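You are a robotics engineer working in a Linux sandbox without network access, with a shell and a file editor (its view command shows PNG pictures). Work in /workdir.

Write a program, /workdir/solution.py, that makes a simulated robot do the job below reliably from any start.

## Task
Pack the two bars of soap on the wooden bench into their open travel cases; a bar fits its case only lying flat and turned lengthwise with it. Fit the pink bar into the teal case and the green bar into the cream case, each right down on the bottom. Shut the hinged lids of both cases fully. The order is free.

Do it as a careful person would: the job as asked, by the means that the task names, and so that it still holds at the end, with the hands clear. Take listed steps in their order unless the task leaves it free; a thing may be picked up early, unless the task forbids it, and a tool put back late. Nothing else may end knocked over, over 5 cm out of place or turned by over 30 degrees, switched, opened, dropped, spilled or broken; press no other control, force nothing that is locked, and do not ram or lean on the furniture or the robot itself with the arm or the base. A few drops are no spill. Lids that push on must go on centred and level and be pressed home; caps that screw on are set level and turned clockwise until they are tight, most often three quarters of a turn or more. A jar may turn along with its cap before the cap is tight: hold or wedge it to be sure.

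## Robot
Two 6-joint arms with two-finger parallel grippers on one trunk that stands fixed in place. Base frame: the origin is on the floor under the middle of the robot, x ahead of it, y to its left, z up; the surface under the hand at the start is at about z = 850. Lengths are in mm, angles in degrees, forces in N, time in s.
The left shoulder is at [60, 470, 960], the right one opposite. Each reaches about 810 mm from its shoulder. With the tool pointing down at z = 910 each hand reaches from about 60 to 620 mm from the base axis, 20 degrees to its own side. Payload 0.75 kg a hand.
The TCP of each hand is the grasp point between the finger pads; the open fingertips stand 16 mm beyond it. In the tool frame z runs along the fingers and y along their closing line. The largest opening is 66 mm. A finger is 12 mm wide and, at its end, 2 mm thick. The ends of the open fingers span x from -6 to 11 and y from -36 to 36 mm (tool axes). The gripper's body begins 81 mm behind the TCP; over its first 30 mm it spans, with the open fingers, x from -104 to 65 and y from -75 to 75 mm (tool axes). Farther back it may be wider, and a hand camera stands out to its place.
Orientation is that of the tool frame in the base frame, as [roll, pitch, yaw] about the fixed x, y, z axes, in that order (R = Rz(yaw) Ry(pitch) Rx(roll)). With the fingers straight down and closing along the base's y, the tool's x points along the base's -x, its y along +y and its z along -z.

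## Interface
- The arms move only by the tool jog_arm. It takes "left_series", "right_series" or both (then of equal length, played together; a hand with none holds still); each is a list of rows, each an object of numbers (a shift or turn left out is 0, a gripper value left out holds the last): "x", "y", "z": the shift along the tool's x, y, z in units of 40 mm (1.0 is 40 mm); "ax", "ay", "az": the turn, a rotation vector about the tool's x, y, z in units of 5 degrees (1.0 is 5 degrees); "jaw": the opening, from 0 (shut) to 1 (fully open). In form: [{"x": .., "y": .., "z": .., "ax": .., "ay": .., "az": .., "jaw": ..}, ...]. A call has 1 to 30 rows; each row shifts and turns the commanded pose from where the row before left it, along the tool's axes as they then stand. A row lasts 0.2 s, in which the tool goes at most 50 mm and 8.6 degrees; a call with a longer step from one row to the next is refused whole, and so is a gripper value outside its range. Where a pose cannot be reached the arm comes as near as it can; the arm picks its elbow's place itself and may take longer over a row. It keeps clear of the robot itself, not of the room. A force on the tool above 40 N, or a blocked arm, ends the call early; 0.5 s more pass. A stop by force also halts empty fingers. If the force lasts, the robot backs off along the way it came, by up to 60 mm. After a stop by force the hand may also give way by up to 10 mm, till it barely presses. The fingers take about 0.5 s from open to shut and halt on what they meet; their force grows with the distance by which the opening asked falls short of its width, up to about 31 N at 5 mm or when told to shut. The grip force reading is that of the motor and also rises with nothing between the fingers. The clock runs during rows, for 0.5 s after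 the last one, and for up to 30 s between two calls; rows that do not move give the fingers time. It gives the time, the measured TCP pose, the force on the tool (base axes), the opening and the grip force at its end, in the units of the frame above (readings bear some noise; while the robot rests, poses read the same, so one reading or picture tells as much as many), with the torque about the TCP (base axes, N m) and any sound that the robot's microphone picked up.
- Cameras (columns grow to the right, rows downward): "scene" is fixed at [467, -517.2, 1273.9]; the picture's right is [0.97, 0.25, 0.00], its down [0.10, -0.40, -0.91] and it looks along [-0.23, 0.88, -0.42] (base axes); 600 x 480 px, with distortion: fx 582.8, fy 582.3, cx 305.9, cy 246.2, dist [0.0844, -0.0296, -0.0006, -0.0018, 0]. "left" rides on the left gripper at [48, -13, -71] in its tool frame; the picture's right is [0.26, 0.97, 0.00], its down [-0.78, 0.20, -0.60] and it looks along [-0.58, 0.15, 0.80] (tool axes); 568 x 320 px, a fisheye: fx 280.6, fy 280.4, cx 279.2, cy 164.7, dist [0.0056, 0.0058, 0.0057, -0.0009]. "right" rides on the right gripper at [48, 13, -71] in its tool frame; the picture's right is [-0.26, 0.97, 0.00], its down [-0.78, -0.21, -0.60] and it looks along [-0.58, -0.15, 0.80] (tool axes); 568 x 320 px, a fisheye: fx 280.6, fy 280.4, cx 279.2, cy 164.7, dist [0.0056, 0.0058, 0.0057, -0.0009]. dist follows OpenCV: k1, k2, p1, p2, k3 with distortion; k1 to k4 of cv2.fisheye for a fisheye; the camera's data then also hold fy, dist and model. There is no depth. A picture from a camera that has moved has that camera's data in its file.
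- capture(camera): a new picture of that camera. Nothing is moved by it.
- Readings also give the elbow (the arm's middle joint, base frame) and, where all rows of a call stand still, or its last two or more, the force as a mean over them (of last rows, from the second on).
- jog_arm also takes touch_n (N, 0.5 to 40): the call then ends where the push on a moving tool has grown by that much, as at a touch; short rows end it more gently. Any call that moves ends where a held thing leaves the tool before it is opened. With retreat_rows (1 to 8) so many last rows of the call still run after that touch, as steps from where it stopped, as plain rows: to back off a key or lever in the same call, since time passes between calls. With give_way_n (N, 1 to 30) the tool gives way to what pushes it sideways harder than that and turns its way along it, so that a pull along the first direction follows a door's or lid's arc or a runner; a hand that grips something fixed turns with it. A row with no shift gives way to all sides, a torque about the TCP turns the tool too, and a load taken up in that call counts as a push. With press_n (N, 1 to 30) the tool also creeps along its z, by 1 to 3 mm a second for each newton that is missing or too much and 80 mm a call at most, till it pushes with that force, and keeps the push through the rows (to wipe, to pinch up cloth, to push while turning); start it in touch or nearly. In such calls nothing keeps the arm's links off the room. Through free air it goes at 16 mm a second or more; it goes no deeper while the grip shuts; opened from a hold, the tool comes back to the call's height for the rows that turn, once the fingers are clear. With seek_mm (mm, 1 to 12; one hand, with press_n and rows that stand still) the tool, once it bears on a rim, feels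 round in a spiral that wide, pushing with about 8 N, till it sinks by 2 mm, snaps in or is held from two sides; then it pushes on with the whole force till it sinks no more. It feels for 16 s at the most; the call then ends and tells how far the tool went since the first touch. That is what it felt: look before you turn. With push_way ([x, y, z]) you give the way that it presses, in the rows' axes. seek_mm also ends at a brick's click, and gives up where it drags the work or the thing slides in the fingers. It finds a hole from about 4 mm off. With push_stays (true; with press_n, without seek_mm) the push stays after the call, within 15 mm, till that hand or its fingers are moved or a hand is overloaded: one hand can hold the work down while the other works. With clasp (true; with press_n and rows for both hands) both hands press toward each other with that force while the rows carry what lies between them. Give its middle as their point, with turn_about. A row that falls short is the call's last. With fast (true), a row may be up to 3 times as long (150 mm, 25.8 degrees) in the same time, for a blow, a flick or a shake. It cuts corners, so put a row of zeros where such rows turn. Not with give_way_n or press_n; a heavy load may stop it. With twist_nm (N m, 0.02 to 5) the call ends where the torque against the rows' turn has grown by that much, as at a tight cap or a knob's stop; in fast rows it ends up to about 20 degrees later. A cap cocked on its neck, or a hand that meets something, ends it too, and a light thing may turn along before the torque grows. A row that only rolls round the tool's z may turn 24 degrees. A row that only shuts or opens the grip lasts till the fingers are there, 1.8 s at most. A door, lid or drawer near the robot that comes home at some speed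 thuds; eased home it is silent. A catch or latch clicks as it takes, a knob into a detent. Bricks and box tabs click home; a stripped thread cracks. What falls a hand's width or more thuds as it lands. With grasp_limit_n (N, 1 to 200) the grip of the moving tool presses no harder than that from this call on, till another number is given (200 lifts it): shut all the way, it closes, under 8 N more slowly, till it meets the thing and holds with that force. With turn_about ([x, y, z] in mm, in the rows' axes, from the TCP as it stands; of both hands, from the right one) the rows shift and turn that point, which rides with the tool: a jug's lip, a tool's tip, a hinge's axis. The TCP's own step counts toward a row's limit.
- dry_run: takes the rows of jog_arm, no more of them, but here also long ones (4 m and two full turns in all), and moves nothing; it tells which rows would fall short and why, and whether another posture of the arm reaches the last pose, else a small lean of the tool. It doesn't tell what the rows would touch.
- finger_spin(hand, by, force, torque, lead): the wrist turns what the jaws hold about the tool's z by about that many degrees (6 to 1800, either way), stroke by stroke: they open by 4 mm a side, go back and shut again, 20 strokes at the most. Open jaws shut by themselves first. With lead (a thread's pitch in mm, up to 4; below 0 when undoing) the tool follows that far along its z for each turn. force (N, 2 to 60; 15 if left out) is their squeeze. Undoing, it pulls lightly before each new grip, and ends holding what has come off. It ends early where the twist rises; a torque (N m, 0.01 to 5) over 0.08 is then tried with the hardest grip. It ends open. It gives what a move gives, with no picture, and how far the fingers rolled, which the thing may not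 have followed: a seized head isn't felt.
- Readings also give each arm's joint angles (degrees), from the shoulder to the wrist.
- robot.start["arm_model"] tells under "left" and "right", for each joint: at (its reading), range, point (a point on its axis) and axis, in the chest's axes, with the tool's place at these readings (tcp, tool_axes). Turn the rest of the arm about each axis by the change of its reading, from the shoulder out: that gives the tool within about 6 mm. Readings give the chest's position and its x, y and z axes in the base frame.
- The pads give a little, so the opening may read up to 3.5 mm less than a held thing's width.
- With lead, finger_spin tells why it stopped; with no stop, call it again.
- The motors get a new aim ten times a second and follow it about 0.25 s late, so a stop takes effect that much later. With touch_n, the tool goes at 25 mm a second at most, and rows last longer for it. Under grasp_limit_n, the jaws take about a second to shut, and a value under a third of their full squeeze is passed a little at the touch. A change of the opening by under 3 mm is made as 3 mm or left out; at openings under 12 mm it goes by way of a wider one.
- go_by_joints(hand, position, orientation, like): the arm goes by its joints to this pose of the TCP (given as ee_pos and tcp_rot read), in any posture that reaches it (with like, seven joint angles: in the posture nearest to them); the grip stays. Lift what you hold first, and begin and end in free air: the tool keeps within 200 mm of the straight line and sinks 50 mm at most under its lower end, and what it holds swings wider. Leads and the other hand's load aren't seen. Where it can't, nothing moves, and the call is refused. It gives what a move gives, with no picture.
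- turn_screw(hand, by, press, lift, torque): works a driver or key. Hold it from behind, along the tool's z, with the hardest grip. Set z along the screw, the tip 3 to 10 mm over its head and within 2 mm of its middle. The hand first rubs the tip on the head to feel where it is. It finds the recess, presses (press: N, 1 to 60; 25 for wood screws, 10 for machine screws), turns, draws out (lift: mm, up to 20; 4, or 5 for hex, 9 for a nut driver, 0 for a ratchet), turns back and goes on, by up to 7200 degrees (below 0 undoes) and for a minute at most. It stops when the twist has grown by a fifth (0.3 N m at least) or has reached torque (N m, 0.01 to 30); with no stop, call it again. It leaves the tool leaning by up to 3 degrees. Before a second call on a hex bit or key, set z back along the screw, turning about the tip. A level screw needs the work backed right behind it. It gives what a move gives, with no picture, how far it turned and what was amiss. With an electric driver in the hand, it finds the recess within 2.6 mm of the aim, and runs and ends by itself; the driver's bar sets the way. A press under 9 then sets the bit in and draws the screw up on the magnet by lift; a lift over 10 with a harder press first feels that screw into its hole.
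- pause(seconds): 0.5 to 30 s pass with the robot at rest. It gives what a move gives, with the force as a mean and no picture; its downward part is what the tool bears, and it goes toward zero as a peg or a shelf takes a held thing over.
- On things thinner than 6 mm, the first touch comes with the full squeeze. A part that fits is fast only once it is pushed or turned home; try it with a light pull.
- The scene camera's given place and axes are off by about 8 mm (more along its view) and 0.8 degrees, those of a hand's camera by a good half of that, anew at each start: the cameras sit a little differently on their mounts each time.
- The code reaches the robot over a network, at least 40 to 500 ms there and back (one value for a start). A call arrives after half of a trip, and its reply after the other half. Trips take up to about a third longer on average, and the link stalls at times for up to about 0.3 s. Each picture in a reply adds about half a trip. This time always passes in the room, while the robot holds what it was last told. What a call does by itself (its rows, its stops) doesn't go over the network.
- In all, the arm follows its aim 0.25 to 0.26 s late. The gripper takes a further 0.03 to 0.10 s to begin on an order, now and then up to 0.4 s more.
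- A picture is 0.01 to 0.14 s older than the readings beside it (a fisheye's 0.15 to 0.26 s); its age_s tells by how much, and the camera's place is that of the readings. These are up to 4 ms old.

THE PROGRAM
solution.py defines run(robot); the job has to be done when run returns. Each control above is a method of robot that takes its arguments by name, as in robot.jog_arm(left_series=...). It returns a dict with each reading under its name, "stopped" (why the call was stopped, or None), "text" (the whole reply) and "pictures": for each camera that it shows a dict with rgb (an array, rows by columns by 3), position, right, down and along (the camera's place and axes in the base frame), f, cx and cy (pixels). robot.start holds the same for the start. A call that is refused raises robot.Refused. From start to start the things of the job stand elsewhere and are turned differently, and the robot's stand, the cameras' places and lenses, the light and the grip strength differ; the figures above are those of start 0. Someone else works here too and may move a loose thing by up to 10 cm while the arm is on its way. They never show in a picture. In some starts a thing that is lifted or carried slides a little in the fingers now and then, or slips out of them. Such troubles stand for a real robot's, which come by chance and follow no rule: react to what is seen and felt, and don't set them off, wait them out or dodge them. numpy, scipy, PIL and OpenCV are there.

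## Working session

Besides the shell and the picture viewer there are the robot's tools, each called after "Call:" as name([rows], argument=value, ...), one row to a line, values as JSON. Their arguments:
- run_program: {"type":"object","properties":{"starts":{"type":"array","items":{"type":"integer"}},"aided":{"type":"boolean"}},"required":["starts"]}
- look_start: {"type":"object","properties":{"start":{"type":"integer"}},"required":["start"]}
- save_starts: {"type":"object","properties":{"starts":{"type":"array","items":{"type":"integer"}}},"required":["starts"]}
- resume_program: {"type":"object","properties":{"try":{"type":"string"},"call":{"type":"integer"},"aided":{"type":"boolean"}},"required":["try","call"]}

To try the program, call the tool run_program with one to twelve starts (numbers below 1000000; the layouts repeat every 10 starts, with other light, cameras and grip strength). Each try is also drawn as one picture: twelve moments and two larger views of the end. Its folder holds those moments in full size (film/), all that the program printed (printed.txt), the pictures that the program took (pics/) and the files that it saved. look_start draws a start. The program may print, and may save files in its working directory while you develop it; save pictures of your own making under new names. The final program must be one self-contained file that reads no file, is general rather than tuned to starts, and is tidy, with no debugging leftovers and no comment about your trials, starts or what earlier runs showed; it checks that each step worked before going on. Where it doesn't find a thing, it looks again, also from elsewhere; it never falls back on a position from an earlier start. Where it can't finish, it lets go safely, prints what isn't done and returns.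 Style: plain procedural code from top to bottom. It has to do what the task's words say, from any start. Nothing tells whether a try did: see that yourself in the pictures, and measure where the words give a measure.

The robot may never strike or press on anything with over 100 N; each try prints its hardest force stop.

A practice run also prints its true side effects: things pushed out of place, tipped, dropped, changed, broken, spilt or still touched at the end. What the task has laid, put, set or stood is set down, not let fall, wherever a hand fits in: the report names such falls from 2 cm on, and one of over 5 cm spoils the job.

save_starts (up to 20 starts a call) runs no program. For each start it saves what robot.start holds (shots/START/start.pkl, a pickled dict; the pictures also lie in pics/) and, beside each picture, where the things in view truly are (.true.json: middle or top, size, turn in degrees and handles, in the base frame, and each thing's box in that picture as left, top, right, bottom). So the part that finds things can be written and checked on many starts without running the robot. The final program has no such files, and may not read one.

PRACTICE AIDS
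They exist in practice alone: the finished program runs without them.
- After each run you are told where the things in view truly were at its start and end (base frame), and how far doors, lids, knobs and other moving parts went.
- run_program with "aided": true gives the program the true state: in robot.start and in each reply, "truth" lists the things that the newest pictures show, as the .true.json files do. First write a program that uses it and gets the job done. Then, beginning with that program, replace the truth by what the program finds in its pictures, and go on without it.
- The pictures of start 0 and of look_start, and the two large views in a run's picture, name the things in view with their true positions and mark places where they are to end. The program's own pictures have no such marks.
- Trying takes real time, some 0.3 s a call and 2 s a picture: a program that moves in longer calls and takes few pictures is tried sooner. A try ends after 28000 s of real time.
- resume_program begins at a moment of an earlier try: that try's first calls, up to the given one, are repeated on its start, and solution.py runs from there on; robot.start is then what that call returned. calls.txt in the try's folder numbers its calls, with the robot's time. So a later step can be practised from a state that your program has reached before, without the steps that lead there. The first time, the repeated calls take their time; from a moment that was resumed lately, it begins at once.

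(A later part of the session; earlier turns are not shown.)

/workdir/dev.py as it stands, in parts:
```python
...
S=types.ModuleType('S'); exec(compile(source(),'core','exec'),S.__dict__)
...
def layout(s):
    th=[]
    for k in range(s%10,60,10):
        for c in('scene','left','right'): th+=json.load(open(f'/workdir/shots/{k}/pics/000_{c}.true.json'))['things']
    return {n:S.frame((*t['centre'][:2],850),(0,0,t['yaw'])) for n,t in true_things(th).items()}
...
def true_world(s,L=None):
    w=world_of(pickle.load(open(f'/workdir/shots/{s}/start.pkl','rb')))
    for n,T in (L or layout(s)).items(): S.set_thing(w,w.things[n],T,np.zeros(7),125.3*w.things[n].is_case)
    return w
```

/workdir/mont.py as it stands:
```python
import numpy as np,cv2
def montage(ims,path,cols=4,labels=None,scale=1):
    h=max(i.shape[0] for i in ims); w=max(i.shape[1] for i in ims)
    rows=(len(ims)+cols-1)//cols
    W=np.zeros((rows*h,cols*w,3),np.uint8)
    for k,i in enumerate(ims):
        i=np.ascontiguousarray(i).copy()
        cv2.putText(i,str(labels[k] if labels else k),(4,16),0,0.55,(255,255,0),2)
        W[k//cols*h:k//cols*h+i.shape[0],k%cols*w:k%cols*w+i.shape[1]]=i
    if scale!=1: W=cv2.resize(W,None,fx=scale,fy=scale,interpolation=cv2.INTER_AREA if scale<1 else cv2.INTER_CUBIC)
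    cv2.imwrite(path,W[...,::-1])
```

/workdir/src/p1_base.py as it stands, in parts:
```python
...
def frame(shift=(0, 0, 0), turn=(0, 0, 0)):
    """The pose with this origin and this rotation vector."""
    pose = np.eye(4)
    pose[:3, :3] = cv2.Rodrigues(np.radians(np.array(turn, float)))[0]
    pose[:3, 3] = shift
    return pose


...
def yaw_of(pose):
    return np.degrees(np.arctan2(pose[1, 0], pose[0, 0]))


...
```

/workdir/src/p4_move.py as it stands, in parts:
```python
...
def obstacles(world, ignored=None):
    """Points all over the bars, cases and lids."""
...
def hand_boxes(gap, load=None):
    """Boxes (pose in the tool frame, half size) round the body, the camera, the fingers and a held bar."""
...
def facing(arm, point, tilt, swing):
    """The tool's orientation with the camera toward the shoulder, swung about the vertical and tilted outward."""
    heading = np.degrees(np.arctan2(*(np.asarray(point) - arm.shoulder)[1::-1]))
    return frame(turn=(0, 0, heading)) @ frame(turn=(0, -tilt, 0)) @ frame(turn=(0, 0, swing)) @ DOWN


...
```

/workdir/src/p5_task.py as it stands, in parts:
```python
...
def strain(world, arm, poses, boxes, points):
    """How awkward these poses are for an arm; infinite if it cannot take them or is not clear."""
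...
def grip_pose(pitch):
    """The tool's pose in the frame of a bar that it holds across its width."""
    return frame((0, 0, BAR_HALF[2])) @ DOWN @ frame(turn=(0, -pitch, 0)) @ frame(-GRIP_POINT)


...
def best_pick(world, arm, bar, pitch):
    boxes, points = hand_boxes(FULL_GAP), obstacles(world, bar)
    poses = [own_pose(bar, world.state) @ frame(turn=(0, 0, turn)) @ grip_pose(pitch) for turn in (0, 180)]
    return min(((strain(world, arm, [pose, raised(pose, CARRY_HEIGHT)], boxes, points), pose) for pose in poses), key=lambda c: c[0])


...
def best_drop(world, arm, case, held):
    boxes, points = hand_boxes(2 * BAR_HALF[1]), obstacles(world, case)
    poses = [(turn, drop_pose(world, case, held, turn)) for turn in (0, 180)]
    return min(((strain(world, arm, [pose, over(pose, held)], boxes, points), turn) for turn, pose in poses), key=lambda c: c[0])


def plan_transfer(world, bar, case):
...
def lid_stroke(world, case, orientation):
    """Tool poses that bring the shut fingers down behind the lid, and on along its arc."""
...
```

```bash
cd /workdir && cat > a11.py <<'EOF'
from dev import *
rng=np.random.default_rng(0)
for s in range(10):
    L=layout(s); print(s,{n[:5]:(int(T[0,3]),int(T[1,3]),int(S.yaw_of(T))) for n,T in L.items()})
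    w=true_world(s,L)
    # lid plans
    for cn in('teal case','cream case'):
        case=w.things[cn]; middle=L[cn][:3,3]
        boxes,points,own=S.hand_boxes(0),S.obstacles(w,case),S.obstacles(w)
        plans=[]
        for arm in w.arms:
          for tilt in(0,10,20,30,40):
            for swing in(0,45,-45,90,-90):
                poses=S.lid_stroke(w,case,S.facing(arm,middle,tilt,swing))
                c=(S.strain(w,arm,poses[:2],boxes,own),S.strain(w,arm,poses[2::3],boxes,points))
                plans.append((max(c)+.6*tilt+.05*abs(swing),arm.hand[0],tilt,swing,np.round(c)))
        plans.sort(key=lambda p:p[0]); print('   ',cn,[('%.0f'%p[0],)+p[1:] for p in plans[:2]],[('%.0f'%p[0],)+p[1:] for p in plans if p[1]!=plans[0][1]][:1])
EOF
time python3 a11.py
```

```text
0 {'green': (338, -53, 29), 'pink ': (371, 390, -125), 'cream': (401, 53, 32), 'teal ': (422, 261, -87)}
    teal case [('14', 'l', 0, 45, array([12.,  6.])), ('inf', 'l', 0, 0, array([inf, 11.]))] [('inf', 'r', 0, 0, array([inf, inf]))]
    cream case [('17', 'l', 10, 0, array([11.,  0.])), ('19', 'l', 20, 0, array([7., 0.]))] [('inf', 'r', 0, 0, array([inf, inf]))]
1 {'green': (274, -66, -11), 'pink ': (308, 454, -143), 'cream': (494, 17, 18), 'teal ': (449, 254, 109)}
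    teal case [('18', 'l', 10, -45, array([10.,  0.])), ('19', 'l', 10, 45, array([11.,  0.]))] [('inf', 'r', 0, 0, array([inf, inf]))]
    cream case [('24', 'l', 30, 45, array([4., 0.])), ('25', 'l', 20, 0, array([10., 13.]))] [('inf', 'r', 0, 0, array([inf, inf]))]
2 {'green': (312, -135, 110), 'pink ': (294, 272, 84), 'cream': (415, -100, -3), 'teal ': (331, 71, 102)}
    teal case [('22', 'r', 20, 45, array([8., 5.])), ('23', 'r', 20, -45, array([8., 0.]))] [('24', 'l', 10, -90, array([13.,  3.]))]
    cream case [('26', 'l', 40, 45, array([0., 0.])), ('27', 'l', 40, -45, array([0., 0.]))] [('inf', 'r', 0, 0, array([inf, inf]))]
3 {'green': (303, -192, -97), 'pink ': (412, 328, 24), 'cream': (438, -16, 43), 'teal ': (462, 124, -50)}
    teal case [('inf', 'l', 0, 0, array([inf, inf])), ('inf', 'l', 0, 45, array([inf, inf]))] [('inf', 'r', 0, 0, array([inf, inf]))]
    cream case [('18', 'l', 20, 0, array([6., 3.])), ('20', 'l', 30, 0, array([2., 0.]))] [('inf', 'r', 0, 0, array([inf, inf]))]
4 {'green': (316, -129, 87), 'pink ': (346, 415, 139), 'cream': (391, 5, 179), 'teal ': (405, 205, 122)}
    teal case [('23', 'l', 10, -90, array([13.,  3.])), ('26', 'l', 20, -45, array([12.,  0.]))] [('inf', 'r', 0, 0, array([inf, inf]))]
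    cream case [('19', 'r', 10, -45, array([11.,  1.])), ('20', 'r', 10, 45, array([11.,  1.]))] [('inf', 'l', 0, 0, array([inf, inf]))]
5 {'green': (450, -44, 157), 'pink ': (390, 311, -154), 'cream': (481, 82, -129), 'teal ': (535, 209, 7)}
    teal case [('22', 'l', 20, 45, array([8., 0.])), ('23', 'l', 20, -45, array([9., 0.]))] [('inf', 'r', 0, 0, array([inf, inf]))]
    cream case [('inf', 'l', 0, 0, array([inf, inf])), ('inf', 'l', 0, 45, array([inf, inf]))] [('inf', 'r', 0, 0, array([inf, inf]))]
6 {'green': (313, -197, 56), 'pink ': (345, 292, 134), 'cream': (433, -107, -83), 'teal ': (460, 42, 88)}
    teal case [('17', 'l', 10, -45, array([9., 5.])), ('18', 'l', 10, 45, array([10.,  5.]))] [('26', 'r', 30, -45, array([6., 0.]))]
    cream case [('inf', 'l', 0, 0, array([inf, inf])), ('inf', 'l', 0, 45, array([inf, inf]))] [('inf', 'r', 0, 0, array([inf, inf]))]
7 {'green': (313, -262, 31), 'pink ': (291, 217, 166), 'cream': (337, -104, 21), 'teal ': (357, 74, -149)}
    teal case [('23', 'r', 20, -45, array([9., 0.])), ('24', 'r', 20, 0, array([12.,  3.]))] [('inf', 'l', 0, 0, array([inf, inf]))]
    cream case [('14', 'r', 0, 45, array([12.,  0.])), ('23', 'l', 30, 0, array([2., 5.]))] [('23', 'l', 30, 0, array([2., 5.]))]
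8 {'green': (319, -208, 93), 'pink ': (316, 199, 12), 'cream': (436, -44, 147), 'teal ': (414, 97, 68)}
    teal case [('19', 'l', 10, -45, array([11.,  0.])), ('22', 'l', 20, 0, array([10.,  0.]))] [('30', 'r', 30, 0, array([12.,  4.]))]
    cream case [('17', 'r', 10, 0, array([11.,  0.])), ('19', 'r', 20, 0, array([7., 0.]))] [('inf', 'l', 0, 0, array([inf, inf]))]
9 {'green': (254, -260, -78), 'pink ': (269, 244, -8), 'cream': (351, -136, 99), 'teal ': (410, 27, 3)}
    teal case [('19', 'l', 10, 45, array([10.,  0.])), ('19', 'l', 10, -45, array([11.,  0.]))] [('inf', 'r', 0, 0, array([inf, inf]))]
    cream case [('18', 'r', 10, 45, array([9., 0.])), ('19', 'r', 10, -45, array([11.,  0.]))] [('29', 'l', 30, 0, array([11.,  8.]))]
real	0m11.001s
user	0m11.111s
sys	0m0.063s
```

```bash
cd /workdir && cat > a12.py <<'EOF'
from dev import *
rng=np.random.default_rng(0)
bad=0;n=0
for s in range(10):
  for k in range(8):
    L=layout(s); name=list(L)[k%4]
    while True:
        a=rng.uniform(0,2*np.pi); d=rng.uniform(50,100)
        T=S.frame((d*np.cos(a),d*np.sin(a),0))@L[name]@S.frame(turn=(0,0,rng.uniform(-20,20)))
        if all(np.linalg.norm((T-L[o])[:2,3])>125 for o in L if o!=name) and 240<T[0,3]<560: break
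    L[name]=T; w=true_world(s,L)
    b,c=[p for p in S.PAIRS if name in p][0]
    p=S.plan_transfer(w,w.things[b],w.things[c]); n+=1
    if p is None: bad+=1; print(s,name,T[:2,3],int(S.yaw_of(T)),'no plan',[ (a.hand,np.isfinite(min(S.best_drop(w,a,w.things[c],np.linalg.inv(S.grip_pose(q)))[0] for q in range(0,45,5))),np.isfinite(min(S.best_pick(w,a,w.things[b],q)[0] for q in range(0,45,5)))) for a in w.arms])
print(bad,n)
import pickle
log=pickle.load(open('runs/009_start2/log.pkl','rb'))
for i in (33,105): print({k:v for k,v in log[i][2].items() if k!='pictures'})
EOF
time python3 a12.py; ls runs/009_start2/pics | tail -22
```

```text
3 teal case [439.05 183.2 ] -35 no plan [('left', np.True_, np.False_), ('right', np.False_, np.False_)]
5 cream case [559.75  71.18] -136 no plan [('left', np.False_, np.True_), ('right', np.False_, np.True_)]
5 green bar [397.81 -72.68] 176 no plan [('left', np.True_, np.False_), ('right', np.True_, np.True_)]
5 cream case [391.78 100.9 ] -121 no plan [('left', np.True_, np.False_), ('right', np.True_, np.True_)]
6 teal case [527.8  -24.17] 69 no plan [('left', np.False_, np.True_), ('right', np.False_, np.False_)]
7 cream case [368.57 -64.34] 18 no plan [('left', np.False_, np.False_), ('right', np.True_, np.True_)]
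9 cream case [ 376.16 -204.05] 114 no plan [('left', np.False_, np.False_), ('right', np.True_, np.False_)]
7 80
{'stopped': 'stopped in row 7 (left hand): the held thing left the tool; the commanded pose is now the measured one', 'text': "clock: 53.5\nleft_ee_pos: [361.4, 242.5, 920.8]\nleft_tcp_rot: [-179.1, 2.6, 87.2]\nleft_force: [0.4, -0.2, -0.3]\nleft_moment: [-0.12, -0.16, -0.03]\nleft_finger_gap: 0.0\nleft_finger_force: 23.0\nleft_joint angles: [35.6, 8.6, 0.0, 106.5, 3.0, 64.3, -58.6]\nleft_elbow: [143.9, 410.1, 1248.2]\nright_ee_pos: [305.4, -455.8, 1096.4]\nright_tcp_rot: [-178.4, 2.7, 179.8]\nright_force: [0.9, -0.2, 1.6]\nright_moment: [-0.03, 0.06, 0.01]\nright_finger_gap: 65.9\nright_finger_force: 0.0\nright_joint angles: [4.8, -22.7, 0.0, 105.8, -1.8, 94.4, 4.8]\nright_elbow: [-1.0, -474.9, 1260.1]\nleft joints allow a turn about the tool's z of: [110.0, -230.0]\nchest position: [0.1, 0.0, 959.9]\nchest axes: [[1.0, 0.0, 0.0], [0.0, 1.0, 0.0], [0.0, 0.0, 1.0]]\nstopped in row 7 (left hand): the held thing left the tool; the commanded pose is now the measured one", 'clock': 53.5, 'left_ee_pos': [361.4, 242.5, 920.8], 'left_tcp_rot': [-179.1, 2.6, 87.2], 'left_force': [0.4, -0.2, -0.3], 'left_moment': [-0.12, -0.16, -0.03], 'left_finger_gap': 0.0, 'left_finger_force': 23.0, 'left_joint angles': [35.6, 8.6, 0.0, 106.5, 3.0, 64.3, -58.6], 'left_elbow': [143.9, 410.1, 1248.2], 'right_ee_pos': [305.4, -455.8, 1096.4], 'right_tcp_rot': [-178.4, 2.7, 179.8], 'right_force': [0.9, -0.2, 1.6], 'right_moment': [-0.03, 0.06, 0.01], 'right_finger_gap': 65.9, 'right_finger_force': 0.0, 'right_joint angles': [4.8, -22.7, 0.0, 105.8, -1.8, 94.4, 4.8], 'right_elbow': [-1.0, -474.9, 1260.1], "left joints allow a turn about the tool's z of": [110.0, -230.0], 'chest position':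 [0.1, 0.0, 959.9], 'chest axes': [[1.0, 0.0, 0.0], [0.0, 1.0, 0.0], [0.0, 0.0, 1.0]], 'stopped in row 7 (left hand)': 'the held thing left the tool; the commanded pose is now the measured one'}
{'stopped': None, 'text': "clock: 182.7\nleft_ee_pos: [412.8, -132.9, 908.6]\nleft_tcp_rot: [-147.8, 26.6, 173.0]\nleft_force: [-13.0, 24.7, 0.7]\nleft_moment: [0.23, 0.21, -0.01]\nleft_finger_gap: 0.0\nleft_finger_force: 21.2\nleft_joint angles: [59.2, 51.1, 0.0, 47.0, 2.4, 41.1, 43.1]\nleft_elbow: [199.0, 237.0, 1101.9]\nright_ee_pos: [305.5, -452.2, 1102.2]\nright_tcp_rot: [-178.6, 3.2, -179.6]\nright_force: [4.6, 0.8, -0.2]\nright_moment: [-0.03, 0.04, 0.02]\nright_finger_gap: 65.9\nright_finger_force: 0.0\nright_joint angles: [5.5, -22.8, 0.0, 104.8, -1.7, 95.1, 5.0]\nright_elbow: [-0.9, -475.9, 1260.1]\nleft joints allow a turn about the tool's z of: [220.0, -130.0]\nchest position: [0.1, 0.0, 959.9]\nchest axes: [[1.0, 0.0, 0.0], [0.0, 1.0, 0.0], [0.0, 0.0, 1.0]]\nheard: click", 'clock': 182.7, 'left_ee_pos': [412.8, -132.9, 908.6], 'left_tcp_rot': [-147.8, 26.6, 173.0], 'left_force': [-13.0, 24.7, 0.7], 'left_moment': [0.23, 0.21, -0.01], 'left_finger_gap': 0.0, 'left_finger_force': 21.2, 'left_joint angles': [59.2, 51.1, 0.0, 47.0, 2.4, 41.1, 43.1], 'left_elbow': [199.0, 237.0, 1101.9], 'right_ee_pos': [305.5, -452.2, 1102.2], 'right_tcp_rot': [-178.6, 3.2, -179.6], 'right_force': [4.6, 0.8, -0.2], 'right_moment': [-0.03, 0.04, 0.02], 'right_finger_gap': 65.9, 'right_finger_force': 0.0, 'right_joint angles': [5.5, -22.8, 0.0, 104.8, -1.7, 95.1, 5.0], 'right_elbow': [-0.9, -475.9, 1260.1], "left joints allow a turn about the tool's z of": [220.0, -130.0], 'chest position': [0.1, 0.0, 959.9], 'chest axes': [[1.0, 0.0, 0.0], [0.0, 1.0, 0.0], [0.0, 0.0, 1.0]], 'heard': 'click'}
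104_right.json
104_right.png
107_right.json
107_right.png
112_right.json
112_right.png
116_left.json
116_left.png
123_left.json
123_left.png
125_left.json
125_left.png
127_left.json
127_left.png
129_left.json
129_left.png
132_left.json
132_left.png
143_left.json
143_left.png
145_left.json
145_left.png
real	0m12.206s
user	0m12.155s
sys	0m0.115s
```

```bash
cd /workdir && cp -r src src_v1 && python3 - <<'EOF'
import cv2,glob
from mont import montage
fs=['123','125','127','129','132','143']
montage([cv2.imread(f'runs/009_start2/pics/{f}_left.png')[...,::-1] for f in fs],'pics/m.png',3,fs,0.8)
EOF
python3 - <<'EOF'
import pickle
d=pickle.load(open('/workdir/shots/0/start.pkl','rb'))
print(d['arm_model']['left']['range'],d['arm_model']['left']['at'])
print([k for k in d])
EOF
```

```text
[[-175.0, 175.0], [-104.0, 70.0], [0.0, 0.0], [2.0, 178.0], [-175.0, 175.0], [-105.0, 126.0], [-175.0, 175.0]] [48.87, -5.17, 0.0, 80.95, -0.03, 104.76, 48.7]
['stopped', 'text', 'clock', 'left_ee_pos', 'left_tcp_rot', 'left_force', 'left_moment', 'left_finger_gap', 'left_finger_force', 'left_joint angles', 'left_elbow', 'right_ee_pos', 'right_tcp_rot', 'right_force', 'right_moment', 'right_finger_gap', 'right_finger_force', 'right_joint angles', 'right_elbow', 'chest position', 'chest axes', 'pictures', 'arm_model']
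```

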